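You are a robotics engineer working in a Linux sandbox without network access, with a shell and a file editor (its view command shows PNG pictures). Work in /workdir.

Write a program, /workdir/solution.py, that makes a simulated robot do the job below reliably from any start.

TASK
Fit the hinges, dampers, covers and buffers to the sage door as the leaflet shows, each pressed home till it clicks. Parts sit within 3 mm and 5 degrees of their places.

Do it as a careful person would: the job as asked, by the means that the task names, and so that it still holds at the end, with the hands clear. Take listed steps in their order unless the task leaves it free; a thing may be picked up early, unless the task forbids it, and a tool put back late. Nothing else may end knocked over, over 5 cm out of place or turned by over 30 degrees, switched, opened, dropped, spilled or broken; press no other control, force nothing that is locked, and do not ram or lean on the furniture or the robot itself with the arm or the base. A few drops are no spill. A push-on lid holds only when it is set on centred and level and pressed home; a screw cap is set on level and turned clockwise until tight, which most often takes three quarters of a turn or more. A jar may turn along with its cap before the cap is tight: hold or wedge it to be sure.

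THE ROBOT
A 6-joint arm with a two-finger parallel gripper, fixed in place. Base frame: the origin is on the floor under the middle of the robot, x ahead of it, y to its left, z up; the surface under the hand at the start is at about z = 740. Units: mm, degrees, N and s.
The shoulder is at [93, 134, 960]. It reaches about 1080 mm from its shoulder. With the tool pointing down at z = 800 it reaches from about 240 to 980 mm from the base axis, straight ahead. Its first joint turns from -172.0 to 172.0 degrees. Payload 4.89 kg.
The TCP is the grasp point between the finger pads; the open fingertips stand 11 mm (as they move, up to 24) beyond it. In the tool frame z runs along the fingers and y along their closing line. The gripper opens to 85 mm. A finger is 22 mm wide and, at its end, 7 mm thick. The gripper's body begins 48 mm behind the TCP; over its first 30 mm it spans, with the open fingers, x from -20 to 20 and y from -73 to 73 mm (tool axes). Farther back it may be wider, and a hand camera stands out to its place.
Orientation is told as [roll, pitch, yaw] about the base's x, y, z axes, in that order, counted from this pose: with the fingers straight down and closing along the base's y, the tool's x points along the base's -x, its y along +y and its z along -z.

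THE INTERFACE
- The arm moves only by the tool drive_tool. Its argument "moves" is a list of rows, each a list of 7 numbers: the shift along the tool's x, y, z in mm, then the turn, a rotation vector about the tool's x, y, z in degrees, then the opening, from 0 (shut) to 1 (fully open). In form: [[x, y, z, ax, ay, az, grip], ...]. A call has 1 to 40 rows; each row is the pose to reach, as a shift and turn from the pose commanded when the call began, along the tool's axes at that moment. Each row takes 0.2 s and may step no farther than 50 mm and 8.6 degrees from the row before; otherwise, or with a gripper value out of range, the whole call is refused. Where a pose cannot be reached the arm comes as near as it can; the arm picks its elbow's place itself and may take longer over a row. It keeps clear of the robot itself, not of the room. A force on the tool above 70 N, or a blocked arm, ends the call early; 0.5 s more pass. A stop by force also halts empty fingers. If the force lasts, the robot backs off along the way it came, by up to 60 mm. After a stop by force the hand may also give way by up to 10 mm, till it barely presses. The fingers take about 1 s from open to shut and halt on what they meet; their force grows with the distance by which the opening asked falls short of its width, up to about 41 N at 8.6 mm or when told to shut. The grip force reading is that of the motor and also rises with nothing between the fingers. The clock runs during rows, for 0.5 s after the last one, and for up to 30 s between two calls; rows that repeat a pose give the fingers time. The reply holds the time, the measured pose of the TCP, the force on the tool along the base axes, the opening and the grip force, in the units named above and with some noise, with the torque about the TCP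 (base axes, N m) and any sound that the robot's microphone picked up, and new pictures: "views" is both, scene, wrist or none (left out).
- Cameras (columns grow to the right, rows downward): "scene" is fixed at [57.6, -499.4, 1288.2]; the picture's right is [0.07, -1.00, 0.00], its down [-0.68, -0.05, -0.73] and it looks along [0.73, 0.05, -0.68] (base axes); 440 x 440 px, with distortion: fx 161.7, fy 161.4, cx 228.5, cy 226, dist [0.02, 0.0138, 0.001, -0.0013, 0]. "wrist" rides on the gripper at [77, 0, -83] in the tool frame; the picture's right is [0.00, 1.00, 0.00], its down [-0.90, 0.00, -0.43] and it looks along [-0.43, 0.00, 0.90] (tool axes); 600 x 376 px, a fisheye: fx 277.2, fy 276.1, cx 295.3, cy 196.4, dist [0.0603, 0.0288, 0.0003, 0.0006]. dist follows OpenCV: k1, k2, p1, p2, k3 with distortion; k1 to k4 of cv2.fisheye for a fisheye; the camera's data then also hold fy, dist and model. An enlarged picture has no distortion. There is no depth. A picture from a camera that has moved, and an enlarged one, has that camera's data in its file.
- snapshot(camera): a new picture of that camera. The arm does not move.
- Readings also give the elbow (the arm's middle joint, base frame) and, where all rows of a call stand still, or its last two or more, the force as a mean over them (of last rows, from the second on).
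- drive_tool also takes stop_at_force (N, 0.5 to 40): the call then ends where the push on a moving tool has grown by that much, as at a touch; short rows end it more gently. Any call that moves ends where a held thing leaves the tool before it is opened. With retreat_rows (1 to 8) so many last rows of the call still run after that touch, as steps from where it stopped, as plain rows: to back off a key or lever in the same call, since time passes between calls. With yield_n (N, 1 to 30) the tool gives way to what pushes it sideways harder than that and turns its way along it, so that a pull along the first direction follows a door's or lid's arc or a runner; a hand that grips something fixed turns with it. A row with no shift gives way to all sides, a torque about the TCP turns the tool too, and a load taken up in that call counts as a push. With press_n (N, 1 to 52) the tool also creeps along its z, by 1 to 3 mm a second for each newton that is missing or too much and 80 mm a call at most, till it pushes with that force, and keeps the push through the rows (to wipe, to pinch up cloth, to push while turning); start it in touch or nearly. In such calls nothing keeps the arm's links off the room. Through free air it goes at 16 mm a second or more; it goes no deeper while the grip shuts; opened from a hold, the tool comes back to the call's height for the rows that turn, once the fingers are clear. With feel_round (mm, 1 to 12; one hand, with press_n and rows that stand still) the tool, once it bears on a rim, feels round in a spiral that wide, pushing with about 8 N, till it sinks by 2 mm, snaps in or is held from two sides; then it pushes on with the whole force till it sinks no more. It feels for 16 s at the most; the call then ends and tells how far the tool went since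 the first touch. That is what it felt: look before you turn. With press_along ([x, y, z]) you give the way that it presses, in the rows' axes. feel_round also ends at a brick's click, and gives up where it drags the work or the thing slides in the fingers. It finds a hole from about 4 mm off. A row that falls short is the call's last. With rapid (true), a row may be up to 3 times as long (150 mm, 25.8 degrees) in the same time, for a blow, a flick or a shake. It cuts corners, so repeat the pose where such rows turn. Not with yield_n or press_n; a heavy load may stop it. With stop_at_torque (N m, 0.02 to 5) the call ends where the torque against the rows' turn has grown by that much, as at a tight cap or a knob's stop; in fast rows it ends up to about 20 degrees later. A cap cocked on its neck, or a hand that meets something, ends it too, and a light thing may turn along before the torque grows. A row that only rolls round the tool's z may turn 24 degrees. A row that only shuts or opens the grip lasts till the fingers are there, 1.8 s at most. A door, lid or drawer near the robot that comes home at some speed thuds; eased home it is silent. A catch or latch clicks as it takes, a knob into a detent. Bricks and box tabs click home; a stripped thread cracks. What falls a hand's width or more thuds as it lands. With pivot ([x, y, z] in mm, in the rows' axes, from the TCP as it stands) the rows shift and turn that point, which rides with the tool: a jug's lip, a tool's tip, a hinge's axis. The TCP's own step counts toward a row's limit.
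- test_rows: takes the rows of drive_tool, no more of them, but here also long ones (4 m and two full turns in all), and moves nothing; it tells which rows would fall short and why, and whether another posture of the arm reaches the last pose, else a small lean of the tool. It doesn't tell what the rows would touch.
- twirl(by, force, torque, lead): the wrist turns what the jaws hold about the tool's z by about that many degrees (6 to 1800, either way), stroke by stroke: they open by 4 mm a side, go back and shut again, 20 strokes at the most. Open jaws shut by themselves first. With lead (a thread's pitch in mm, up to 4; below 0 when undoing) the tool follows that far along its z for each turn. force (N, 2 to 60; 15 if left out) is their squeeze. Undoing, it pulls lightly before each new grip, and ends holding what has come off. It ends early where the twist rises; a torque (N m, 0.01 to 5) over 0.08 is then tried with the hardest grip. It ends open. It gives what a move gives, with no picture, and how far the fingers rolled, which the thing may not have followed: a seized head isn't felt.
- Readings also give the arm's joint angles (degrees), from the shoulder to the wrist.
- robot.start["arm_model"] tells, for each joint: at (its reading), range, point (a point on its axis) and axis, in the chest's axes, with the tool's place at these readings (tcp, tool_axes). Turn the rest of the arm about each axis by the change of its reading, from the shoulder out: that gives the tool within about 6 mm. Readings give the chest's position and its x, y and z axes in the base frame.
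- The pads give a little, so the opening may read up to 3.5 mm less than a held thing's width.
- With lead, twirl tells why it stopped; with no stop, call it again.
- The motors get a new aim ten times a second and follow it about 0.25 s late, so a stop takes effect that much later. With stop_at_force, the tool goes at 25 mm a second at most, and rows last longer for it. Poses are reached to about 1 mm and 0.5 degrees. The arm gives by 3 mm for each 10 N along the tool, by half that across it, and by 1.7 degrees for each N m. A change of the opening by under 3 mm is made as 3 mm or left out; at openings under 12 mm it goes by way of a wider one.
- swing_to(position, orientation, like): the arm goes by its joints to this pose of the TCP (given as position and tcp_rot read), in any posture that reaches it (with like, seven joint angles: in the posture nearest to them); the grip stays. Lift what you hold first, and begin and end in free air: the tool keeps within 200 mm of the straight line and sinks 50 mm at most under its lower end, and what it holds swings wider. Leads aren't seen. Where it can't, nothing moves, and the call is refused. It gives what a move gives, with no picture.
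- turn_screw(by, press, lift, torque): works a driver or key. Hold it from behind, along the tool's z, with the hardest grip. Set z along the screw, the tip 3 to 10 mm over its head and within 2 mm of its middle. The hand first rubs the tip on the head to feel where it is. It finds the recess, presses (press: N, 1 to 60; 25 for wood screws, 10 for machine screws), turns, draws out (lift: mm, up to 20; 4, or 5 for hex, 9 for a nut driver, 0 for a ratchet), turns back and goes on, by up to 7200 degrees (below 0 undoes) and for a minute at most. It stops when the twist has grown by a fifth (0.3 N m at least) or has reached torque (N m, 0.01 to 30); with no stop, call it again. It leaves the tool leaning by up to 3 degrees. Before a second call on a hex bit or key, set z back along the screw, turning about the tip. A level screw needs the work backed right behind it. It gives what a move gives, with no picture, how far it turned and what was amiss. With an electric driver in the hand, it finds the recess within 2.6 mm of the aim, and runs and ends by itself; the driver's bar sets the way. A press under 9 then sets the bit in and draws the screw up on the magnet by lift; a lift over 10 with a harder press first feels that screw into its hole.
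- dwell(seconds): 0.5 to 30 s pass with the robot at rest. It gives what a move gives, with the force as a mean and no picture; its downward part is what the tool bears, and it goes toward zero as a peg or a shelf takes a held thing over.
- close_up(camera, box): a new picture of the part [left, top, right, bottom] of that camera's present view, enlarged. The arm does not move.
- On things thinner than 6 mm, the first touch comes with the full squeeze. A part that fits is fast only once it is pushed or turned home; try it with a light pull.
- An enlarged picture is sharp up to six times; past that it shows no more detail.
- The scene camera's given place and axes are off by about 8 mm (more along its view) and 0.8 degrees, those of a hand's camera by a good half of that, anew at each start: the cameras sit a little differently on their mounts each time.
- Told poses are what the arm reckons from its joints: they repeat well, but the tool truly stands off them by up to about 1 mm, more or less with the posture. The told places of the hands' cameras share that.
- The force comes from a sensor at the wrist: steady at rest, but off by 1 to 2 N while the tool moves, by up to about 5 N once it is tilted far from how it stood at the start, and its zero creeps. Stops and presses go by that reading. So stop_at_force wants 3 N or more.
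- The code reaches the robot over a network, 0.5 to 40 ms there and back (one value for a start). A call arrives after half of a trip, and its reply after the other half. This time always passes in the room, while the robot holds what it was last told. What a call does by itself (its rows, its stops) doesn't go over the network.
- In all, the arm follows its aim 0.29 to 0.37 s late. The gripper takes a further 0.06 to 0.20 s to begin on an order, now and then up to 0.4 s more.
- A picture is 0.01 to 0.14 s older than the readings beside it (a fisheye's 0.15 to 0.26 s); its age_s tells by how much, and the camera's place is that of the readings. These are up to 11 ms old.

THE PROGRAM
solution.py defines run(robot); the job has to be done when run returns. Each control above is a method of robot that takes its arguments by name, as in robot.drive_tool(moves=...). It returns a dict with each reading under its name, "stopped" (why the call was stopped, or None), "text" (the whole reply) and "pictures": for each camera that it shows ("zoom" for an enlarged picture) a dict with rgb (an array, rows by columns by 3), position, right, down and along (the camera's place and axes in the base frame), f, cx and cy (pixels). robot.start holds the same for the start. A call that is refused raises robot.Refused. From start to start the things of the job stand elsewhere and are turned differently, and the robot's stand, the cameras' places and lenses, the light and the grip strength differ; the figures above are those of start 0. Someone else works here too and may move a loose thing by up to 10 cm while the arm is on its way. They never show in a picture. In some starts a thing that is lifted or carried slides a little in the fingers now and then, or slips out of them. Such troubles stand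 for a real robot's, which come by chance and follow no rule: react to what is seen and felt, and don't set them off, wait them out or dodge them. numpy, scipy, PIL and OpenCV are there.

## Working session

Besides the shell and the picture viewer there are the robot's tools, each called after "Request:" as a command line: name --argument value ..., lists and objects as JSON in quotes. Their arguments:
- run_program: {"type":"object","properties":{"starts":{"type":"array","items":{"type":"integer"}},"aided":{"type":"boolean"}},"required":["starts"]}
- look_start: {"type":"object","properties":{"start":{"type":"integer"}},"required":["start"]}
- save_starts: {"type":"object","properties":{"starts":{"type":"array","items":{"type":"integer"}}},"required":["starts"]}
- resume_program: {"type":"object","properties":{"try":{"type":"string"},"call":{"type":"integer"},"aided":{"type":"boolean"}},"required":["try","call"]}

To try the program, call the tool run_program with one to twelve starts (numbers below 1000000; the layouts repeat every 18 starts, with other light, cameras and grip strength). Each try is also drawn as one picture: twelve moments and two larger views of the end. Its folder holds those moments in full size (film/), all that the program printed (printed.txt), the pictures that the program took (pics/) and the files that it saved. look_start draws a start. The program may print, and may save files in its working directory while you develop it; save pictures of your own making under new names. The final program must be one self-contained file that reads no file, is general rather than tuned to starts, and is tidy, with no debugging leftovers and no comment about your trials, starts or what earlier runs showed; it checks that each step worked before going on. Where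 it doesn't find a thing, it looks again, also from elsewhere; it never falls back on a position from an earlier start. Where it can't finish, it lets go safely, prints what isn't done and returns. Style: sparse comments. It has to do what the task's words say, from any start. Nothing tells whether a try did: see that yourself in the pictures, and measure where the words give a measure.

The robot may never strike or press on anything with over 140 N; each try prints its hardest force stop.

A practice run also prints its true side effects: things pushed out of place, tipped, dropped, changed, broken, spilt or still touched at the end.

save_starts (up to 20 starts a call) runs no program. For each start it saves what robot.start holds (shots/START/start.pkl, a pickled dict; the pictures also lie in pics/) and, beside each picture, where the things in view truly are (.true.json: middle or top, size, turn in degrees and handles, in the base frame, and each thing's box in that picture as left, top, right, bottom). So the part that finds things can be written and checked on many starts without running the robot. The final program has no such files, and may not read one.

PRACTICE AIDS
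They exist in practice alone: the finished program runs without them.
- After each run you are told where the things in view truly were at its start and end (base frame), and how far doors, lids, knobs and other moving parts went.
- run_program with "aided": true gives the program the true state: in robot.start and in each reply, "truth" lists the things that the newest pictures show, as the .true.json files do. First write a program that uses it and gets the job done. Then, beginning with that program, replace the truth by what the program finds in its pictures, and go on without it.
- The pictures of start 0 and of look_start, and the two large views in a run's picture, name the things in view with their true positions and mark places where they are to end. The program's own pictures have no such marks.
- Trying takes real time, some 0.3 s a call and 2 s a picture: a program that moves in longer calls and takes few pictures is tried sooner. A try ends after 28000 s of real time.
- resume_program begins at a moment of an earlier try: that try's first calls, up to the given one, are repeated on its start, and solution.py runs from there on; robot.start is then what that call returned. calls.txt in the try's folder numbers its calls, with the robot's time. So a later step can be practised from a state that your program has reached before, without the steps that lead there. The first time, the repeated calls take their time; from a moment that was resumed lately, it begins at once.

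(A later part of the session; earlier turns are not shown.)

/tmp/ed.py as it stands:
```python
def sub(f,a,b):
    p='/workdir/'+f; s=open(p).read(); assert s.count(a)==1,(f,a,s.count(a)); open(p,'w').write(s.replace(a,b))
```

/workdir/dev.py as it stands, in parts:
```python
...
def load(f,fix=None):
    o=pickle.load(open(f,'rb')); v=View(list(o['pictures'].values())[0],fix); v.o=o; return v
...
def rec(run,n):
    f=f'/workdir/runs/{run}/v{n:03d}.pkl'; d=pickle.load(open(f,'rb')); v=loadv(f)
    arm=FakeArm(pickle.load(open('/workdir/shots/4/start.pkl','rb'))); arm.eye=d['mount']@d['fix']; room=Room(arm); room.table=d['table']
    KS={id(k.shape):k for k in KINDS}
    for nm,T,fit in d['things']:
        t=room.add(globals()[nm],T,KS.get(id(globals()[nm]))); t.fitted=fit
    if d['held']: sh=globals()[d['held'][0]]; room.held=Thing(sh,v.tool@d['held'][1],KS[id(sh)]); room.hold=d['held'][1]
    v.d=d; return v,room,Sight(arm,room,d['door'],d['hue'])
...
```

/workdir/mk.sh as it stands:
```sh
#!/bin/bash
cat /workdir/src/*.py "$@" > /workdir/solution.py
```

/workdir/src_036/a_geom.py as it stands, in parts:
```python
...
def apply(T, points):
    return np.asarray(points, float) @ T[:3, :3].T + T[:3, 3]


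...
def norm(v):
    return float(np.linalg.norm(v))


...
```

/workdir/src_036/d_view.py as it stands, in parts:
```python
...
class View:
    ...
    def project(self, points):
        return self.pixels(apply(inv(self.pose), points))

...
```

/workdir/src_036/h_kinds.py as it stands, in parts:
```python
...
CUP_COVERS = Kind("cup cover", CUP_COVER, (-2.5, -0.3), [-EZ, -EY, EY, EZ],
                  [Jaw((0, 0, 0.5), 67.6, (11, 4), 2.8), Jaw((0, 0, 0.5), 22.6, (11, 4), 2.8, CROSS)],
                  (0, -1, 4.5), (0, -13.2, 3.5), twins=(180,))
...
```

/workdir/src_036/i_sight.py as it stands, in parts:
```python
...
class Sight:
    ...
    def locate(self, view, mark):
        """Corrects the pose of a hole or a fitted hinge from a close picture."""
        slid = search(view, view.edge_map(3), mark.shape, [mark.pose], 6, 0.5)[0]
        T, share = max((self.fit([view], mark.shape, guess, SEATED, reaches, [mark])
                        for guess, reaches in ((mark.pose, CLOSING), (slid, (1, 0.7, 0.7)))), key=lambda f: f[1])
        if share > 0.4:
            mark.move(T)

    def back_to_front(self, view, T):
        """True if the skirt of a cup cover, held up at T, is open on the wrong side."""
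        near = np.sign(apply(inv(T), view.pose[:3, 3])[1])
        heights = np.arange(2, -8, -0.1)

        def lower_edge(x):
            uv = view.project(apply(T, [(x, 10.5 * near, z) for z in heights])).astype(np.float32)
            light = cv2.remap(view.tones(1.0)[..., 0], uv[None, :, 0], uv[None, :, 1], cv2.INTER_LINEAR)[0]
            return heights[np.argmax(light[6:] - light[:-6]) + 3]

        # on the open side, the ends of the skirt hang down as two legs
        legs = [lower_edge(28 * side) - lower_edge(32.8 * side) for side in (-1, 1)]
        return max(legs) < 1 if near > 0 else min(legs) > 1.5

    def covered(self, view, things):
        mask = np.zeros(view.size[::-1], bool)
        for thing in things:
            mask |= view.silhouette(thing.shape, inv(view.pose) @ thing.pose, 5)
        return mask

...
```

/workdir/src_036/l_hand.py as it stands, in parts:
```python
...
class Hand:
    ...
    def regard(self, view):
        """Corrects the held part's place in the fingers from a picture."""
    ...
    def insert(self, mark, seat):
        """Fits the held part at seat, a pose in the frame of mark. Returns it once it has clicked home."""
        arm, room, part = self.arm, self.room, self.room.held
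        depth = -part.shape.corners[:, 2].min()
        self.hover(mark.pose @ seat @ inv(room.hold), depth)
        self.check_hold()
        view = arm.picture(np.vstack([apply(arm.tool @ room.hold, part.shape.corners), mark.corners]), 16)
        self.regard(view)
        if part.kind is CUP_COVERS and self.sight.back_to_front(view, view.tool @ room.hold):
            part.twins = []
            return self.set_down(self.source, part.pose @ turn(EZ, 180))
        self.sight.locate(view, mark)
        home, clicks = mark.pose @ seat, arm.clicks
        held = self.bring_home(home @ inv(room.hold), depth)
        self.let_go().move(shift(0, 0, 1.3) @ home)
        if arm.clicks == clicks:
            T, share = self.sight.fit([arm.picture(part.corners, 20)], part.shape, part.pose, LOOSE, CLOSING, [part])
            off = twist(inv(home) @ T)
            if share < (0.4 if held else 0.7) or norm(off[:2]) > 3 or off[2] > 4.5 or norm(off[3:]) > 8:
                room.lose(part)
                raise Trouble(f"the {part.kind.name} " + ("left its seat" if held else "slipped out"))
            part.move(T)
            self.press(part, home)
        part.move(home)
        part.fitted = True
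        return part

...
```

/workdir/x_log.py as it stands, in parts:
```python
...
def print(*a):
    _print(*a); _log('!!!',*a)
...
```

```bash
cd /workdir; export OMP_NUM_THREADS=1; cat > /tmp/e3.py <<'E'
exec(open('/tmp/ed.py').read())
s=open('/workdir/src/i_sight.py').read()
a=s.index("        heights = np.arange(2, -8, -0.1)"); b=s.index("    def covered(")
s=s[:a]+'''        x, z = np.meshgrid(np.arange(24, 34.6, 0.25), np.arange(4, -9, -0.25))

        def leg(side):
            """How clearly an end of the skirt hangs down alone, as it does on the open side."""
            uv = view.project(apply(T, np.c_[side * x.ravel(), np.full(x.size, 10.5 * near), z.ravel()]))
            tones = cv2.remap(view.tones(1.0), uv.astype(np.float32).reshape(*x.shape, 2), None, cv2.INTER_LINEAR)
            unlike = cv2.blur(np.linalg.norm((tones - np.median(tones[:8], (0, 1))) * [0.3, 1, 1], axis=2), (3, 8))
            beside, end = np.median(unlike[:, x[0] < 28], axis=1), unlike[:, x[0] > 29].min(1)
            return ((beside - end) / (beside + 0.1)).max()

        return (min(leg(-1), leg(1)) > 0.37) != (near > 0)

'''+s[b:]
open('/workdir/src/i_sight.py','w').write(s)
sub('src/l_hand.py','''        self.regard(view)
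        if part.kind is CUP_COVERS''','''        if part.kind is CUP_COVERS''')
sub('src/l_hand.py','''        self.sight.locate(view, mark)
''','''        self.regard(view)
        self.sight.locate(view, mark)
''')
E
python /tmp/e3.py; cat > /tmp/c5.py <<'E'
exec(open('/workdir/dev.py').read())
for run,n in pickle.load(open('/tmp/cups.pkl','rb')):
    v,room,S=rec(run,n)
    if S.back_to_front(v,v.tool@room.hold): print(run,n,end='; ')
E
python /tmp/c5.py; echo; awk '/===== right cup/,/===== left damper/' runs/037_start403/log.txt | cut -c1-200 | grep -v "push 6"; awk '/===== right hinge/,/===== left cup/' runs/037_start407/log.txt | cut -c1-200; awk '/===== left buffer/,/===== right buffer/' runs/037_start406/log.txt | cut -c1-200
```

```text
026_start1 37; 026_start1 40; 026_start1 43; 030_start127 72; 030_start127 82; 033_start223 50; 034_start231 40; 034_start232 41; 036_start301 58; 036_start303 66; 037_start408 42; 037_start408 50; 037_start409 51; 037_start411 43; 
[ 312.8 c141 v41] ===== right cup cover
[ 312.8 c141 v41] pick turn cup cover [465.4 -25.  -42. ] cost 89 w 67.6 open 84 lean 40/50 [  0.     8.85 -17.05]
[ 317.5 c143 v42]   fit CUP_COVER [-0.36  1.2   0.03 -0.01 -0.    0.18] 0.85
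[ 317.5 c143 v42]   fit CUP_COVER [ 0.38 -1.2   0.01  0.    0.    0.24] 0.48
[ 323.2 c146 v42]   touch 0.19 lat [0.22 0.04] True
[ 323.2 c146 v42]   fit CUP_COVER [ 0.02 -0.04  0.03 -0.01 -0.   -0.01] 0.85
[ 327.7 c149 v42]   picked True width 68.0 41.3 [-0.01  0.    0.01  0.   -0.25  0.  ]
[ 327.7 c149 v42] set down [ 0.  17.5 13.9]
[ 338.9 c154 v42]   touch 3.29 lat [-0.04  0.59] True
[ 341.8 c156 v42] pick turn cup cover [0.  0.  5.1] cost 89 w 67.6 open 84 lean 40/50 [ 0.   12.15 16.57]
[ 345.8 c158 v43]   fit CUP_COVER [-0.61  0.01 -0.46 -0.    0.06 -0.  ] 0.66
[ 351.7 c161 v43]   touch 0.14 lat [-0.3  -0.05] True
[ 351.7 c161 v43]   fit CUP_COVER [-0.01  0.01 -0.08 -0.   -0.01 -0.  ] 0.62
[ 356.4 c164 v43]   picked True width 68.0 41.6 [-0.17  0.    0.32  0.    0.    0.  ]
[ 356.4 c164 v43] set down [ 0.  12.1 14.1]
[ 366.5 c168 v43]   touch -0.73 lat [-0.14  0.2 ] True
[ 369.3 c170 v43] pick fit cup cover [ 0.  0. -2.] cost 27 w 67.6 open 84 lean 0/0 [ 0.    0.   14.63]
[ 371.2 c172 v44]   fit CUP_COVER [ 0.71  0.89  0.   -0.   -0.   -0.19] 0.96
[ 371.2 c172 v44]   fit CUP_COVER [-0.42 -1.05 -0.    0.    0.   -0.59] 0.62
[ 377.2 c175 v44]   touch -0.06 lat [-0.03  0.16] True
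[ 377.2 c175 v44]   fit CUP_COVER [0.33 0.14 0.01 0.   0.   0.01] 0.86
[ 382.4 c178 v44]   picked True width 68.0 42.1 [ 0.12  0.   -0.36  0.   -0.    0.  ]
[ 385.8 c181 v45]   in hand [-0.32 -0.    0.02 -0.05  0.49  0.24] 1.0 free [-0.3  -0.   -0.01 -0.05  0.69  0.24] 1.0
[ 385.8 c181 v45]   took [-0.32 -0.    0.02 -0.05  0.49  0.24]
[ 385.8 c181 v45]   fit HINGE [ 1.97 -0.81 -0.   -0.   -0.    0.09] 0.8
[ 385.8 c181 v45]   fit HINGE [-0.01  0.18 -0.   -0.   -0.    0.1 ] 0.79
[ 392.2 c185 v45]   touch 3.55 lat [0.15 0.06] True
[ 406.8 c193 v45] !!! right cup cover: the cup cover didn't find its seat
[ 408.1 c194 v45] set down [ 0.6  1.1 11.5]
[ 414.9 c198 v45]   touch 0.3 lat [-0.3  0.5] True
[ 417.6 c200 v45] inspect [1. 1. 2.]
[ 421.6 c204 v47]   identify [7.4 1.5 2. ] 1388 34 -0.82 -> (1.56, 'cup cover', array([ 1. ,  1.2, -2.2]), array([ 0., -0.,  1.])) 1.7s
[ 421.6 c204 v47] pick turn cup cover [ 1.   1.2 -2.2] cost 92 w 67.6 open 84 lean 40/50 [  0.     8.85 -17.05]
[ 426.6 c206 v48]   fit CUP_COVER [-0.08  0.72 -0.02  0.01  0.   -0.11] 1.0
[ 426.6 c206 v48]   fit CUP_COVER [ 0.08 -0.78 -0.   -0.    0.   -0.04] 0.65
[ 434.6 c211 v48]   picked True width 68.0 41.4 [-0.13  0.    0.48  0.   -0.21  0.  ]
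[ 434.6 c211 v48] set down [ 0.  17.5 13.9]
[ 436.7 c212 v48]    heard  thud
[ 436.7 c212 v48]    STOP stopped in row 7: the held thing left the tool; the commanded pose is now the measured one [-1.   0.1  1.3]
[ 436.7 c212 v48] !!! right cup cover: stopped in row 7: the held thing left the tool; the commanded pose is now the measured one
[ 440.4 c214 v48] inspect [ 3.8 47.2  2. ]
[ 443.4 c218 v50] inspect [  0.3 -48.7   2. ]
[ 447.2 c222 v52]   identify [  6.7 -47.    2. ] 1388 36 -0.93 -> (0.98, 'cup cover', array([  0.6, -46.9,  -2. ]), array([ 0., -0.,  1.])) 4.5s
[ 447.2 c222 v52]   identify [  23.4 -144.5  -38. ] 252 17 0.08 -> None 1.6s
[ 447.2 c222 v52] pick turn cup cover [  0.6 -46.9  -2. ] cost 91 w 67.6 open 84 lean 50/40 [  0.   -12.15 -15.57]
[ 456.9 c224 v53]   fit CUP_COVER [-0.67 -0.73  0.   -0.   -0.    0.01] 0.74
[ 456.9 c224 v53]   fit CUP_COVER [0.71 0.73 0.   0.   0.   0.02] 0.48
[ 462.5 c227 v53]   touch 0.2 lat [-0.01  0.34] True
[ 462.5 c227 v53]   fit CUP_COVER [-0.08 -0.    0.   -0.    0.   -0.  ] 0.73
[ 467.0 c230 v53]   picked True width 68.0 40.6 [-0.25  0.   -0.15  0.    0.    0.  ]
[ 467.0 c230 v53] set down [  0.  -16.1  17.2]
[ 478.0 c235 v53]   touch 2.49 lat [ 0.01 -0.09] True
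[ 480.9 c237 v53] pick turn cup cover [0.  0.  5.1] cost 96 w 67.6 open 84 lean 50/40 [ 0.   -8.85 18.05]
[ 485.2 c239 v54]   fit CUP_COVER [ 0.79  0.    1.56 -0.    1.11 -0.  ] 0.28
[ 485.2 c239 v54]   grip 68.0
[ 485.2 c239 v54] !!! right cup cover: the cup cover isn't where it was
[ 486.6 c240 v54] inspect [0. 0. 2.]
[ 492.3 c244 v56]   identify [-5.   4.2  2. ] 1444 34 -0.95 -> (1.53, 'cup cover', array([ 0.7,  5.8, -2.2]), array([-0.,  0.,  1.])) 1.6s
[ 492.3 c244 v56]   identify [116.7 -32.8   2. ] 147 25 -0.81 -> None 1.2s
[ 492.3 c244 v56] pick turn cup cover [ 0.7  5.8 -2.2] cost 117 w 67.6 open 84 lean 40/50 [  0.     8.85 -17.05]
[ 498.5 c246 v57]   fit CUP_COVER [-0.16  0.38 -0.11  0.01  0.    0.11] 0.95
[ 498.5 c246 v57]   fit CUP_COVER [ 0.16 -0.42 -0.07 -0.    0.    0.27] 0.64
[ 506.6 c251 v57]   picked True width 68.0 41.4 [ 0.42  0.    0.11  0.   -0.01  0.  ]
[ 506.6 c251 v57] set down [ 0.  17.5 13.9]
[ 516.5 c255 v57]   touch 1.69 lat [ 0.16 -0.2 ] True
[ 519.3 c257 v57] pick turn cup cover [0.  0.  5.1] cost 110 w 67.6 open 84 lean 30/60 [ 0.    9.69 16.49]
[ 523.4 c259 v58]   fit CUP_COVER [ 0.75 -0.02  1.01  0.01  0.01 -0.  ] 1.0
[ 529.1 c262 v58]   touch -0.03 lat [-0.14  0.04] True
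[ 529.1 c262 v58]   fit CUP_COVER [ 0.01  0.02 -0.31  0.01 -0.01  0.  ] 1.0
[ 533.7 c265 v58]   picked True width 68.0 41.6 [ 0.23  0.   -0.26  0.    0.08  0.  ]
[ 533.7 c265 v58] set down [ 4.8  8.4 14. ]
[ 543.8 c269 v58]   touch 0.05 lat [ 0.13 -0.44] True
[ 546.4 c271 v58] pick fit cup cover [ 0.  0. -2.] cost 27 w 67.6 open 84 lean 0/0 [ 0.    0.   14.63]
[ 549.3 c273 v59]   fit CUP_COVER [ 1.26 -0.1  -0.    0.    0.   -0.32] 1.0
[ 549.3 c273 v59]   fit CUP_COVER [-1.26  0.1  -0.01 -0.   -0.   -0.36] 0.98
[ 555.2 c276 v59]   touch -0.06 lat [-0.05 -0.03] True
[ 555.2 c276 v59]   fit CUP_COVER [0.01 0.12 0.04 0.   0.   0.  ] 1.0
[ 560.0 c279 v59]   picked True width 68.0 41.7 [-0.44  0.    0.72  0.    0.09  0.  ]
[ 563.6 c282 v60]   in hand [-0.14 -0.    0.01  0.01  0.2   0.09] 1.0 free [-0.14 -0.   -0.01  0.01  0.29  0.09] 1.0
[ 563.6 c282 v60]   took [-0.14 -0.    0.01  0.01  0.2   0.09]
[ 563.6 c282 v60]   fit HINGE [-0.3   0.36 -0.    0.   -0.    0.02] 0.81
[ 563.6 c282 v60]   fit HINGE [ 0.17 -0.13 -0.    0.   -0.   -0.  ] 0.8
[ 568.8 c285 v60]   touch 1.48 lat [-0.27  0.02] True
[ 570.5 c286 v60]   push 16 [-0.27  0.82  0.98] F [-2.17  0.36 12.76] w 68.0
[ 572.3 c287 v60]    heard  snap
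[ 572.3 c287 v60]   push 23 [-0.67  0.42  0.08] F [-5.1   1.   21.15] w 68.0
[ 574.0 c288 v60]   push 2 [-0.67  0.42  0.18] F [-0.46  0.    5.54] w 68.0
[ 576.6 c290 v60] ===== left damper
[ 142.5 c85 v29] ===== right hinge
[ 142.5 c85 v29] pick turn hinge [-276.1  169.4  -32.3] cost 24 w 17.8 open 38 lean 12/13 [ 0.   18.96 30.65]
[ 145.1 c87 v30]   fit HINGE [-1.17  0.12  1.03  1.97 -0.36  1.63] 0.01
[ 145.1 c87 v30]   grip 0.0
[ 145.1 c87 v30] !!! right hinge: the hinge isn't where it was
[ 146.5 c88 v30] inspect [-276.1  169.4  -38. ]
[ 150.6 c92 v32]   identify [-297.   239.2  -38. ] 2156 48 -0.2 -> (0.7, 'hinge', array([-306.6,  247.6,  -28.5]), array([0.68, 0.  , 0.73])) 9.1s
[ 150.6 c92 v32] pick free hinge [-306.6  247.6  -27.9] cost 49 w 29.9 open 44 lean 36/36 [-4.33 17.66 -9.97]
[ 164.7 c94 v33]   fit HINGE [-0.13 -0.09  0.74 -0.35 -0.05  0.09] 0.78
[ 172.4 c99 v33]   picked True width 18.3 42.1 [ 3.63  0.    2.84 -0.    0.59  0.  ]
[ 172.4 c99 v33] set down [ -4.1 -12.6  27.9]
[ 182.1 c104 v33]   touch 5.29 lat [-0.43  0.06] True
[ 185.0 c106 v33] inspect [-0.  0.  2.]
[ 188.8 c110 v35]   identify [-0.7 52.6  2. ] 116 30 -0.78 -> None 32.9s
[ 223.9 c114 v37] inspect [  1.1 -13.4   2. ]
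[ 229.2 c118 v39]   identify [116.8 -43.8   2. ] 66 11 -0.79 -> None 1.3s
[ 233.0 c120 v40]   identify [  0.4 -14.1   2. ] 3110 64 0.27 -> (0.71, 'hinge', array([-9.5, -8.9, 12.2]), array([ 0.53, -0.  ,  0.85])) 11.2s
[ 233.0 c120 v40]   identify [-0.2 51.   2. ] 76 16 -0.76 -> None 1.1s
[ 233.0 c120 v40] pick turn hinge [-9.5 -8.9 12.2] cost 72 w 17.8 open 27 lean 32/34 [ 0.   28.   -9.33]
[ 252.0 c123 v41]   fit HINGE [ 0.29 -1.34  2.81  3.5   0.93 -0.57] 0.76
[ 262.2 c129 v41]   picked True width 18.0 41.6 [-1.09  0.    1.35  0.   -0.28  0.  ]
[ 262.2 c129 v41] set down [ 0.   9.1 30.9]
[ 274.5 c134 v41]   touch 0.78 lat [0.12 0.23] True
[ 277.4 c136 v41] pick turn hinge [-0.   0.  18.2] cost 62 w 17.8 open 38 lean 26/70 [ 0.   43.65  5.96]
[ 280.7 c138 v42]   fit HINGE [-0.51 -0.59  3.29  3.47 -0.44  1.03] 0.26
[ 280.7 c138 v42]   grip 18.0
[ 280.7 c138 v42] !!! right hinge: the hinge isn't where it was
[ 282.1 c139 v42] inspect [-0.  0.  2.]
[ 286.5 c143 v44]   identify [10.5 -7.2  2. ] 2396 61 -0.22 -> (0.79, 'hinge', array([ -0.2, -10. ,  12.6]), array([ 0.01, -0.09,  1.  ])) 12.4s
[ 286.5 c143 v44]   identify [-14.2  -1.4   2. ] 108 14 -0.8 -> None 1.3s
[ 286.5 c143 v44] pick turn hinge [ -0.2 -10.   12.6] cost 98 w 17.8 open 38 lean 45/80 [ 0.   45.1   0.65]
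[ 303.5 c145 v45]   fit HINGE [ 0.32  0.87 -1.11 -0.12  0.06 -0.27] 0.84
[ 311.2 c150 v45]   picked True width 18.0 41.6 [ 0.08  0.   -0.02  0.    0.01  0.  ]
[ 311.2 c150 v45] set down [15.   0.  49.7]
[ 323.2 c154 v45]   touch -0.49 lat [ 0.09 -0.22] True
[ 325.9 c156 v45] pick fit hinge [-0.   0.  40.5] cost 45 w 17.8 open 38 lean 50/0 [ 0.   28.   33.08]
[ 330.7 c158 v46]   fit HINGE [ 0.28  1.04 -2.59  3.65 -3.48  0.13] 0.14
[ 330.7 c158 v46]   grip 18.0
[ 330.7 c158 v46] !!! right hinge: the hinge isn't where it was
[ 332.1 c159 v46] inspect [-0.  0.  2.]
[ 337.0 c163 v48]   identify [22.2 -6.6  2. ] 2743 58 -0.25 -> (0.81, 'hinge', array([23.1, -0.3,  6.7]), array([-0.01,  0.31, -0.95])) 2.4s
[ 337.0 c163 v48] pick fit hinge [23.1 -0.3  6.7] cost 29 w 17.8 open 38 lean 18/0 [ 0.   28.   33.08]
[ 343.8 c166 v49]   fit HINGE [ 0.6  -0.44 -0.37  1.05  0.17 -0.02] 0.85
[ 351.4 c171 v49]   picked True width 18.0 41.7 [ 0.37  0.    0.2   0.   -0.03  0.  ]
[ 357.0 c174 v50]   in hand [ 0.08 -0.51 -0.28 -0.35 -0.21  0.53] 0.79 free [ 0.08 -0.51 -0.28 -0.35 -0.23  0.54] 0.8
[ 357.0 c174 v50]   took [ 0.08 -0.51 -0.28 -0.35 -0.21  0.53]
[ 357.0 c174 v50]   fit BORE [-0.72  0.9  -0.   -0.    0.   -0.1 ] 0.76
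[ 357.0 c174 v50]   fit BORE [-0.03  0.2  -0.   -0.    0.   -0.11] 0.75
[ 363.1 c177 v50]   touch 0.54 lat [ 0.33 -0.3 ] True
[ 364.8 c178 v50]   push 2 [ 0.33 -0.3   0.54] F [-0.44  0.46  0.99] w 18.0
[ 367.7 c181 v51]   fit HINGE [ 0.08 -0.26 -0.35  0.14  0.14  0.5 ] 0.89
[ 373.6 c185 v51]   touch 1.3 lat [-0.1   0.05] True
[ 375.2 c186 v51]    heard  snap
[ 375.2 c186 v51]   push 27 [ 0.04  0.19 -0.1 ] F [-5.97 -3.65 19.47] w 0.0
[ 376.8 c187 v51]   push 2 [0.11 0.26 0.2 ] F [-2.36 -1.14  6.68] w 0.0
[ 378.1 c188 v51] ===== left cup cover
[ 400.0 c239 v52] ===== left buffer
[ 400.0 c239 v52] pick fit buffer [-195.3 -255.7  -39.8] cost 153 w 12.3 open 32 lean 10/80 [-20.25   0.    15.81]
[ 403.4 c241 v53]   fit BUFFER [ 0.    0.53  0.1   2.07 -0.   -0.  ] 0.99
[ 408.3 c244 v53]   touch 0.28 lat [-0.43  0.13] True
[ 408.3 c244 v53]   fit BUFFER [ 0.    0.01  0.07  0.13 -0.   -0.  ] 0.99
[ 412.0 c247 v53]   picked True width 12.0 29.9 [ 1.04  0.   -0.46 -0.    0.1   0.  ]
[ 417.1 c249 v54]   in hand [ 0.08 -0.93  0.01  0.03 -0.1   0.21] 0.99 free [ 0.11 -0.92  0.06  0.03 -0.47  0.2 ] 0.99
[ 417.1 c249 v54]   took [ 0.08 -0.93  0.01  0.03 -0.1   0.21]
[ 417.1 c249 v54]   fit BUFFER_HOLE [ 1.36 -0.18  0.    0.    0.    0.  ] 1.0
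[ 417.1 c249 v54]   fit BUFFER_HOLE [-0.04  0.26 -0.    0.    0.    0.  ] 1.0
[ 422.8 c253 v54]   touch 7.34 lat [-0.1   0.19] True
[ 424.6 c254 v54]   push 6 [-0.3  -0.91  7.54] F [0.1 0.9 6.6] w 12.0
[ 426.4 c255 v54]   push 6 [-0.91  1.49  8.04] F [0.5 0.4 5.6] w 12.0
[ 428.2 c256 v54]   push 6 [ 0.3  -2.81  8.04] F [1.1 0.3 6.4] w 12.0
[ 430.0 c257 v54]   push 6 [2.09 2.   8.44] F [0.8 0.3 6.4] w 12.0
[ 431.8 c258 v54]   push 6 [-2.81  0.89  8.84] F [0.8 0.1 6.7] w 12.0
[ 433.6 c259 v54]   push 6 [ 1.   -3.3   9.14] F [1.1 0.8 6.2] w 12.0
[ 435.4 c260 v54]   push 6 [3.39 0.8  8.74] F [1.2 0.6 6.6] w 12.0
[ 436.7 c261 v54]   push 6 [ 0.2  -0.11  9.44] F [0.88 0.51 6.43] w 12.0
[ 436.7 c261 v54] !!! left buffer: the buffer didn't find its seat
[ 437.9 c262 v54] set down [-199.7 -268.7  -19.8]
[ 447.3 c266 v54]   touch 0.1 lat [-0.6  0.1] True
[ 449.9 c268 v54] inspect [-194.8 -256.1  -38. ]
[ 455.4 c272 v56]   identify [-194.8 -258.2  -38. ] 143 9 0.02 -> (0.94, 'buffer', array([-194.5, -256.1,  -39.8]), array([ 1., -0., -0.])) 0.5s
[ 455.4 c272 v56]   identify [-238.3 -325.2  -38. ] 91 12 0.04 -> None 0.4s
[ 455.4 c272 v56] pick fit buffer [-298.    98.7  -39.8] cost 173 w 12.3 open 21 lean 10/80 [-20.25   0.    15.81]
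[ 459.7 c274 v57]   fit BUFFER [-0.    0.54  0.   -0.13 -0.   -0.  ] 0.99
[ 464.7 c277 v57]   touch 0.42 lat [0.75 0.22] True
[ 464.7 c277 v57]   fit BUFFER [-0.    0.01  0.18 -0.01 -0.   -0.  ] 0.99
[ 468.3 c280 v57]   picked True width 12.0 29.4 [-0.27  0.    0.13  0.   -0.    0.  ]
[ 474.8 c282 v58]   in hand [-0.03 -0.77 -0.    0.03 -0.15  0.22] 0.89 free [ 0.04 -0.76  0.    0.03 -0.52  0.21] 0.89
[ 474.8 c282 v58]   took [-0.03 -0.77 -0.    0.03 -0.15  0.22]
[ 474.8 c282 v58]   fit BUFFER_HOLE [ 1.41 -0.33  0.    0.    0.    0.  ] 1.0
[ 474.8 c282 v58]   fit BUFFER_HOLE [ 0.    0.12 -0.    0.    0.    0.  ] 1.0
[ 481.4 c286 v58]   touch 1.65 lat [-0.31  0.51] True
[ 483.0 c287 v58]   push 16 [-0.41  0.61  1.25] F [ 0.34  0.56 14.38] w 12.0
[ 484.6 c288 v58]    heard  snap
[ 484.6 c288 v58]   push 23 [-0.41  0.71 -0.05] F [ 1.09  1.33 20.52] w 12.0
[ 486.2 c289 v58]   push 2 [0.29 0.01 0.35] F [0.74 1.82 5.7 ] w 12.0
[ 489.5 c291 v58] ===== right buffer
```

```bash
cd /workdir
cp -r src src_038; ./mk.sh x_log.py; awk 'length>120' src/*.py
```

```text
(no output)
```

Request:
run_program --starts '[412,413,414,415,416,417,418,419,420,421,422,429]'

```text
start 412: the program ran to its end; ended at 464 s after 266 calls; force stops 0; side effects: none; picture: runs/038_start412/film.png
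truly, at the start (base frame, mm): press-in hinge middle [601.0, 473.0, 753.0], turned -147.0 degrees; press-in hinge middle [866.0, 493.0, 753.0], turned -165.0 degrees; cup cover middle [628.0, -234.0, 744.0], turned 91.0 degrees; cup cover middle [961.0, -110.0, 744.0], turned -36.0 degrees; hinge damper middle [743.0, -200.0, 750.0], turned -173.0 degrees; hinge damper middle [741.0, -258.0, 750.0], turned -15.0 degrees; arm cover middle [865.0, -107.0, 745.0], turned 141.0 degrees; arm cover middle [665.0, -115.0, 745.0], turned 167.0 degrees; door buffer middle [670.0, 650.0, 746.0], turned -63.0 degrees; door buffer middle [560.0, 107.0, 746.0], turned -146.0 degrees
truly, at the end (base frame, mm): press-in hinge middle [851.0, 260.0, 793.0], turned -90.0 degrees; press-in hinge middle [851.0, 40.0, 793.0], turned -90.0 degrees; cup cover middle [810.0, 40.0, 790.0], turned -90.0 degrees; cup cover middle [810.0, 260.0, 790.0], turned -90.0 degrees; hinge damper middle [847.0, 260.0, 811.0], turned -91.0 degrees; hinge damper middle [847.0, 40.0, 811.0], turned -90.0 degrees; arm cover middle [883.0, 40.0, 806.0], turned 90.0 degrees; arm cover middle [883.0, 260.0, 806.0], turned -90.0 degrees; door buffer middle [650.0, 300.0, 787.0], turned 98.0 degrees; door buffer middle [650.0, 0.0, 787.0], turned -49.0 degrees; bored sage door middle [735.0, 150.0, 776.0], turned -90.0 degrees; hinge leaflet middle [1034.0, 191.0, 873.0], turned -101.0 degrees
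all parts are fitted

start 413: the program ran to its end; ended at 585 s after 345 calls; force stops 0; side effects: none; picture: runs/038_start413/film.png
truly, at the start (base frame, mm): press-in hinge middle [782.0, 410.0, 768.0], turned 118.0 degrees; press-in hinge middle [559.0, 408.0, 753.0], turned -83.0 degrees; cup cover middle [791.0, -423.0, 744.0], turned -70.0 degrees; cup cover middle [537.0, -466.0, 744.0], turned -68.0 degrees; hinge damper middle [835.0, -349.0, 750.0], turned -157.0 degrees; hinge damper middle [703.0, -246.0, 750.0], turned 20.0 degrees; arm cover middle [887.0, -263.0, 745.0], turned 158.0 degrees; arm cover middle [615.0, -260.0, 745.0], turned -175.0 degrees; door buffer middle [637.0, 448.0, 746.0], turned 99.0 degrees; bored sage door middle [685.0, 0.0, 776.0], turned -90.0 degrees
truly, at the end (base frame, mm): press-in hinge middle [802.0, 110.0, 793.0], turned -90.0 degrees; press-in hinge middle [802.0, -110.0, 793.0], turned -90.0 degrees; cup cover middle [761.0, 110.0, 790.0], turned -90.0 degrees; cup cover middle [761.0, -110.0, 790.0], turned -90.0 degrees; hinge damper middle [798.0, -110.0, 811.0], turned -90.0 degrees; hinge damper middle [798.0, 110.0, 811.0], turned -90.0 degrees; arm cover middle [834.0, -110.0, 806.0], turned 90.0 degrees; arm cover middle [834.0, 110.0, 806.0], turned 90.0 degrees; door buffer middle [601.0, -150.0, 787.0], turned 119.0 degrees; door buffer middle [601.0, 150.0, 787.0], turned -57.0 degrees; bored sage door middle [686.0, 0.0, 776.0], turned -90.0 degrees
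left buffer: the buffer didn't find its seat
left buffer: the buffer isn't where it was
all parts are fitted

start 414: the program ran to its end; ended at 661 s after 342 calls; force stops 0; side effects: none; picture: runs/038_start414/film.png
truly, at the start (base frame, mm): press-in hinge middle [836.0, -239.0, 770.0], turned -173.0 degrees; press-in hinge middle [607.0, -245.0, 753.0], turned -128.0 degrees; cup cover middle [425.0, -800.0, 744.0], turned 3.0 degrees; cup cover middle [329.0, -900.0, 744.0], turned -58.0 degrees; hinge damper middle [416.0, -456.0, 750.0], turned 142.0 degrees; hinge damper middle [244.0, -741.0, 750.0], turned -126.0 degrees; arm cover middle [317.0, -409.0, 745.0], turned -160.0 degrees; arm cover middle [235.0, -640.0, 745.0], turned 102.0 degrees; door buffer middle [496.0, -373.0, 746.0], turned 26.0 degrees; bored sage door middle [555.0, -555.0, 776.0], turned -135.0 degrees
truly, at the end (base frame, mm): press-in hinge middle [715.0, -559.0, 793.0], turned -135.0 degrees; press-in hinge middle [559.0, -714.0, 793.0], turned -135.0 degrees; cup cover middle [686.0, -530.0, 790.0], turned -135.0 degrees; cup cover middle [530.0, -685.0, 790.0], turned -135.0 degrees; hinge damper middle [556.0, -711.0, 811.0], turned -135.0 degrees; hinge damper middle [712.0, -556.0, 811.0], turned -135.0 degrees; arm cover middle [737.0, -581.0, 806.0], turned -135.0 degrees; arm cover middle [582.0, -737.0, 806.0], turned 45.0 degrees; door buffer middle [389.0, -600.0, 787.0], turned -120.0 degrees; door buffer middle [601.0, -388.0, 787.0], turned 29.0 degrees; bored sage door middle [555.0, -554.0, 776.0], turned -135.0 degrees; hinge leaflet middle [695.0, -852.0, 873.0], turned -154.0 degrees
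right hinge: the hinge isn't where it was
right hinge: the hinge isn't where it was
all parts are fitted

start 415: the program ran to its end; ended at 859 s after 426 calls; force stops 0; side effects: none; picture: runs/038_start415/film.png
truly, at the start (base frame, mm): press-in hinge middle [265.0, 871.0, 762.0], turned -27.0 degrees; press-in hinge middle [153.0, 603.0, 753.0], turned 20.0 degrees; cup cover middle [710.0, 358.0, 744.0], turned -52.0 degrees; cup cover middle [915.0, 293.0, 744.0], turned 34.0 degrees; hinge damper middle [594.0, 169.0, 750.0], turned -23.0 degrees; hinge damper middle [767.0, 253.0, 750.0], turned -44.0 degrees; arm cover middle [810.0, 395.0, 745.0], turned -99.0 degrees; arm cover middle [764.0, 189.0, 745.0], turned -42.0 degrees; door buffer middle [397.0, 703.0, 748.0], turned 127.0 degrees; door buffer middle [304.0, 460.0, 748.0], turned -134.0 degrees; bored sage door middle [484.0, 484.0, 776.0], turned -45.0 degrees
truly, at the end (base frame, mm): press-in hinge middle [644.0, 488.0, 793.0], turned -45.0 degrees; press-in hinge middle [489.0, 645.0, 793.0], turned -45.0 degrees; cup cover middle [460.0, 616.0, 790.0], turned -45.0 degrees; cup cover middle [615.0, 460.0, 790.0], turned -45.0 degrees; hinge damper middle [641.0, 486.0, 811.0], turned -45.0 degrees; hinge damper middle [486.0, 642.0, 811.0], turned -46.0 degrees; arm cover middle [512.0, 667.0, 806.0], turned -45.0 degrees; arm cover middle [667.0, 511.0, 806.0], turned -45.0 degrees; door buffer middle [530.0, 318.0, 787.0], turned 22.0 degrees; door buffer middle [318.0, 531.0, 787.0], turned 123.0 degrees; bored sage door middle [484.0, 485.0, 776.0], turned -45.0 degrees; hinge leaflet middle [697.0, 720.0, 873.0], turned -31.0 degrees
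right cup cover: the cup cover left its seat
all parts are fitted

start 416: the program ran to its end; ended at 489 s after 273 calls; force stops 0; side effects: none; picture: runs/038_start416/film.png
truly, at the start (base frame, mm): press-in hinge middle [791.0, 554.0, 754.0], turned -100.0 degrees; press-in hinge middle [867.0, 425.0, 753.0], turned -28.0 degrees; cup cover middle [634.0, -303.0, 744.0], turned -152.0 degrees; cup cover middle [853.0, -315.0, 744.0], turned 23.0 degrees; hinge damper middle [540.0, -86.0, 750.0], turned -179.0 degrees; hinge damper middle [788.0, -167.0, 750.0], turned -38.0 degrees; arm cover middle [539.0, -161.0, 745.0], turned -125.0 degrees; arm cover middle [622.0, -210.0, 745.0], turned -6.0 degrees; door buffer middle [600.0, 397.0, 746.0], turned -59.0 degrees; door buffer middle [640.0, 462.0, 746.0], turned -139.0 degrees; bored sage door middle [735.0, 100.0, 776.0], turned -90.0 degrees
truly, at the end (base frame, mm): press-in hinge middle [851.0, -9.0, 793.0], turned -90.0 degrees; press-in hinge middle [850.0, 211.0, 793.0], turned -90.0 degrees; cup cover middle [809.0, 211.0, 790.0], turned -90.0 degrees; cup cover middle [810.0, -9.0, 790.0], turned -90.0 degrees; hinge damper middle [847.0, -9.0, 811.0], turned -90.0 degrees; hinge damper middle [846.0, 211.0, 811.0], turned -90.0 degrees; arm cover middle [883.0, -9.0, 806.0], turned -90.0 degrees; arm cover middle [882.0, 211.0, 806.0], turned 90.0 degrees; door buffer middle [649.0, 250.0, 787.0], turned 66.0 degrees; door buffer middle [650.0, -50.0, 787.0], turned -53.0 degrees; bored sage door middle [735.0, 100.0, 776.0], turned -90.0 degrees; hinge leaflet middle [1006.0, 45.0, 873.0], turned -92.0 degrees
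all parts are fitted

start 417: the program ran to its end; ended at 513 s after 289 calls; force stops 0; side effects: none; picture: runs/038_start417/film.png
truly, at the start (base frame, mm): press-in hinge middle [831.0, 642.0, 770.0], turned -69.0 degrees; press-in hinge middle [748.0, 451.0, 755.0], turned 84.0 degrees; cup cover middle [835.0, -155.0, 744.0], turned -160.0 degrees; cup cover middle [730.0, -117.0, 744.0], turned -6.0 degrees; hinge damper middle [504.0, -274.0, 750.0], turned -81.0 degrees; hinge damper middle [638.0, -168.0, 750.0], turned 15.0 degrees; arm cover middle [643.0, -233.0, 745.0], turned -90.0 degrees; arm cover middle [733.0, -60.0, 745.0], turned -67.0 degrees; door buffer middle [437.0, 476.0, 746.0], turned -91.0 degrees; door buffer middle [606.0, 566.0, 746.0], turned 173.0 degrees; bored sage door middle [685.0, 200.0, 776.0], turned -90.0 degrees
truly, at the end (base frame, mm): press-in hinge middle [801.0, 91.0, 793.0], turned -90.0 degrees; press-in hinge middle [801.0, 311.0, 793.0], turned -90.0 degrees; cup cover middle [760.0, 91.0, 790.0], turned -90.0 degrees; cup cover middle [760.0, 311.0, 790.0], turned -90.0 degrees; hinge damper middle [797.0, 311.0, 811.0], turned -90.0 degrees; hinge damper middle [797.0, 91.0, 811.0], turned -90.0 degrees; arm cover middle [833.0, 311.0, 806.0], turned 90.0 degrees; arm cover middle [833.0, 91.0, 806.0], turned 90.0 degrees; door buffer middle [600.0, 51.0, 787.0], turned -62.0 degrees; door buffer middle [600.0, 351.0, 787.0], turned 82.0 degrees; bored sage door middle [685.0, 201.0, 776.0], turned -90.0 degrees
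right damper: the damper isn't where it was
all parts are fitted

start 418: the program ran to its end; ended at 525 s after 310 calls; force stops 0; side effects: none; picture: runs/038_start418/film.png
truly, at the start (base frame, mm): press-in hinge middle [822.0, 578.0, 756.0], turned -177.0 degrees; press-in hinge middle [516.0, 499.0, 753.0], turned 54.0 degrees; cup cover middle [681.0, -190.0, 744.0], turned -73.0 degrees; cup cover middle [612.0, -325.0, 744.0], turned 1.0 degrees; hinge damper middle [427.0, 4.0, 750.0], turned 111.0 degrees; hinge damper middle [841.0, -161.0, 750.0], turned 41.0 degrees; arm cover middle [506.0, 76.0, 745.0], turned 3.0 degrees; arm cover middle [754.0, -339.0, 745.0], turned 144.0 degrees; door buffer middle [493.0, 356.0, 746.0], turned -169.0 degrees
truly, at the end (base frame, mm): press-in hinge middle [801.0, 41.0, 793.0], turned -90.0 degrees; press-in hinge middle [801.0, 261.0, 793.0], turned -90.0 degrees; cup cover middle [760.0, 41.0, 790.0], turned -90.0 degrees; cup cover middle [760.0, 261.0, 790.0], turned -90.0 degrees; hinge damper middle [797.0, 41.0, 811.0], turned -90.0 degrees; hinge damper middle [797.0, 261.0, 811.0], turned -90.0 degrees; arm cover middle [833.0, 41.0, 806.0], turned -90.0 degrees; arm cover middle [833.0, 261.0, 806.0], turned 90.0 degrees; door buffer middle [600.0, 1.0, 787.0], turned -43.0 degrees; door buffer middle [600.0, 301.0, 787.0], turned 75.0 degrees; bored sage door middle [685.0, 151.0, 776.0], turned -90.0 degrees
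all parts are fitted

start 419: the program ran to its end; ended at 529 s after 285 calls; force stops 0; side effects: none; picture: runs/038_start419/film.png
truly, at the start (base frame, mm): press-in hinge middle [894.0, 456.0, 770.0], turned 124.0 degrees; press-in hinge middle [615.0, 419.0, 753.0], turned 6.0 degrees; cup cover middle [505.0, 6.0, 744.0], turned 132.0 degrees; cup cover middle [566.0, -94.0, 744.0], turned -127.0 degrees; hinge damper middle [813.0, -170.0, 750.0], turned 0.0 degrees; hinge damper middle [815.0, -240.0, 750.0], turned 141.0 degrees; arm cover middle [721.0, -133.0, 745.0], turned 75.0 degrees; arm cover middle [669.0, -236.0, 745.0], turned 53.0 degrees; door buffer middle [708.0, 461.0, 746.0], turned -109.0 degrees; door buffer middle [743.0, 607.0, 746.0], turned 155.0 degrees
truly, at the end (base frame, mm): press-in hinge middle [902.0, -10.0, 793.0], turned -90.0 degrees; press-in hinge middle [901.0, 210.0, 793.0], turned -90.0 degrees; cup cover middle [861.0, -10.0, 790.0], turned -90.0 degrees; cup cover middle [860.0, 210.0, 790.0], turned -90.0 degrees; hinge damper middle [898.0, -10.0, 811.0], turned -90.0 degrees; hinge damper middle [897.0, 210.0, 811.0], turned -90.0 degrees; arm cover middle [934.0, -10.0, 806.0], turned -90.0 degrees; arm cover middle [933.0, 210.0, 806.0], turned 90.0 degrees; door buffer middle [701.0, -50.0, 787.0], turned -54.0 degrees; door buffer middle [700.0, 250.0, 787.0], turned 99.0 degrees; bored sage door middle [785.0, 100.0, 776.0], turned -90.0 degrees; hinge leaflet middle [1085.0, 2.0, 873.0], turned -80.0 degrees
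all parts are fitted

start 420: the program ran to its end; ended at 570 s after 282 calls; force stops 0; side effects: none; picture: runs/038_start420/film.png
truly, at the start (base frame, mm): press-in hinge middle [818.0, 446.0, 765.0], turned 114.0 degrees; press-in hinge middle [784.0, 600.0, 753.0], turned -79.0 degrees; cup cover middle [646.0, -176.0, 744.0], turned 139.0 degrees; cup cover middle [779.0, -183.0, 744.0], turned -134.0 degrees; hinge damper middle [516.0, 33.0, 750.0], turned 126.0 degrees; hinge damper middle [736.0, -253.0, 750.0], turned 112.0 degrees; arm cover middle [554.0, -299.0, 745.0], turned 58.0 degrees; arm cover middle [796.0, -260.0, 745.0], turned -160.0 degrees; door buffer middle [623.0, 357.0, 746.0], turned 105.0 degrees; door buffer middle [524.0, 218.0, 746.0], turned 164.0 degrees; bored sage door middle [685.0, 100.0, 776.0], turned -90.0 degrees
truly, at the end (base frame, mm): press-in hinge middle [801.0, -10.0, 793.0], turned -90.0 degrees; press-in hinge middle [801.0, 210.0, 793.0], turned -90.0 degrees; cup cover middle [760.0, 210.0, 790.0], turned -90.0 degrees; cup cover middle [760.0, -10.0, 790.0], turned -90.0 degrees; hinge damper middle [797.0, -10.0, 811.0], turned -90.0 degrees; hinge damper middle [797.0, 210.0, 811.0], turned -90.0 degrees; arm cover middle [833.0, -10.0, 806.0], turned -90.0 degrees; arm cover middle [833.0, 210.0, 806.0], turned 90.0 degrees; door buffer middle [600.0, -50.0, 787.0], turned -45.0 degrees; door buffer middle [600.0, 250.0, 787.0], turned 54.0 degrees; bored sage door middle [685.0, 100.0, 776.0], turned -90.0 degrees
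all parts are fitted

start 421: the program ran to its end; ended at 627 s after 304 calls; force stops 0; side effects: none; picture: runs/038_start421/film.png
truly, at the start (base frame, mm): press-in hinge middle [714.0, 373.0, 759.0], turned 115.0 degrees; press-in hinge middle [802.0, 455.0, 765.0], turned 36.0 degrees; cup cover middle [659.0, -365.0, 744.0], turned -140.0 degrees; cup cover middle [372.0, -150.0, 744.0], turned -27.0 degrees; hinge damper middle [803.0, -172.0, 750.0], turned -1.0 degrees; hinge damper middle [513.0, -193.0, 750.0], turned -172.0 degrees; arm cover middle [731.0, -135.0, 745.0], turned -62.0 degrees; arm cover middle [587.0, -139.0, 745.0], turned 18.0 degrees; door buffer middle [505.0, 472.0, 746.0], turned 109.0 degrees; door buffer middle [523.0, 252.0, 746.0], turned 132.0 degrees
truly, at the end (base frame, mm): press-in hinge middle [801.0, -10.0, 793.0], turned -90.0 degrees; press-in hinge middle [801.0, 210.0, 793.0], turned -90.0 degrees; cup cover middle [760.0, 210.0, 790.0], turned -90.0 degrees; cup cover middle [760.0, -10.0, 790.0], turned -90.0 degrees; hinge damper middle [797.0, -10.0, 811.0], turned -90.0 degrees; hinge damper middle [797.0, 210.0, 811.0], turned -91.0 degrees; arm cover middle [833.0, -10.0, 806.0], turned 90.0 degrees; arm cover middle [833.0, 210.0, 806.0], turned 90.0 degrees; door buffer middle [600.0, 250.0, 787.0], turned 55.0 degrees; door buffer middle [600.0, -50.0, 787.0], turned -49.0 degrees; bored sage door middle [685.0, 100.0, 776.0], turned -90.0 degrees; hinge leaflet middle [962.0, 91.0, 873.0], turned -93.0 degrees
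left cup cover: the cup cover isn't where it was
all parts are fitted

start 422: the program ran to its end; ended at 660 s after 313 calls; force stops 0; side effects: none; picture: runs/038_start422/film.png
truly, at the start (base frame, mm): press-in hinge middle [351.0, 780.0, 765.0], turned -135.0 degrees; press-in hinge middle [196.0, 948.0, 753.0], turned -48.0 degrees; cup cover middle [508.0, 351.0, 744.0], turned -168.0 degrees; cup cover middle [925.0, 543.0, 744.0], turned -155.0 degrees; hinge damper middle [621.0, 222.0, 750.0], turned -117.0 degrees; hinge damper middle [716.0, 410.0, 750.0], turned 69.0 degrees; arm cover middle [677.0, 269.0, 745.0], turned 115.0 degrees; arm cover middle [788.0, 230.0, 745.0], turned -92.0 degrees; door buffer middle [345.0, 561.0, 748.0], turned -135.0 degrees; door buffer middle [188.0, 590.0, 746.0], turned 80.0 degrees
truly, at the end (base frame, mm): press-in hinge middle [524.0, 750.0, 793.0], turned -45.0 degrees; press-in hinge middle [680.0, 594.0, 793.0], turned -45.0 degrees; cup cover middle [495.0, 721.0, 790.0], turned -45.0 degrees; cup cover middle [651.0, 565.0, 790.0], turned -45.0 degrees; hinge damper middle [521.0, 747.0, 811.0], turned -45.0 degrees; hinge damper middle [677.0, 592.0, 811.0], turned -45.0 degrees; arm cover middle [547.0, 772.0, 806.0], turned -45.0 degrees; arm cover middle [702.0, 617.0, 806.0], turned 135.0 degrees; door buffer middle [566.0, 424.0, 787.0], turned 21.0 degrees; door buffer middle [354.0, 636.0, 787.0], turned 130.0 degrees; bored sage door middle [520.0, 590.0, 776.0], turned -45.0 degrees
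all parts are fitted

start 429: the program ran to its end; ended at 683 s after 355 calls; force stops 0; side effects: none; picture: runs/038_start429/film.png
truly, at the start (base frame, mm): press-in hinge middle [677.0, 275.0, 762.0], turned 127.0 degrees; press-in hinge middle [567.0, 304.0, 753.0], turned -176.0 degrees; cup cover middle [807.0, -341.0, 744.0], turned -6.0 degrees; cup cover middle [478.0, -206.0, 744.0], turned 94.0 degrees; hinge damper middle [750.0, -271.0, 750.0], turned 174.0 degrees; hinge damper middle [843.0, -437.0, 750.0], turned 133.0 degrees; arm cover middle [625.0, -230.0, 745.0], turned 170.0 degrees; arm cover middle [775.0, -481.0, 745.0], turned -7.0 degrees; door buffer middle [940.0, 358.0, 746.0], turned 38.0 degrees; door buffer middle [541.0, -67.0, 746.0], turned -26.0 degrees
truly, at the end (base frame, mm): press-in hinge middle [850.0, -110.0, 793.0], turned -90.0 degrees; press-in hinge middle [850.0, 110.0, 793.0], turned -90.0 degrees; cup cover middle [809.0, 110.0, 790.0], turned -90.0 degrees; cup cover middle [809.0, -110.0, 790.0], turned -90.0 degrees; hinge damper middle [846.0, -110.0, 811.0], turned -90.0 degrees; hinge damper middle [846.0, 110.0, 811.0], turned -90.0 degrees; arm cover middle [882.0, -110.0, 806.0], turned 90.0 degrees; arm cover middle [882.0, 110.0, 806.0], turned 90.0 degrees; door buffer middle [649.0, -150.0, 787.0], turned -66.0 degrees; door buffer middle [649.0, 150.0, 787.0], turned 38.0 degrees; bored sage door middle [734.0, 0.0, 776.0], turned -90.0 degrees
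back to front
all parts are fitted
```

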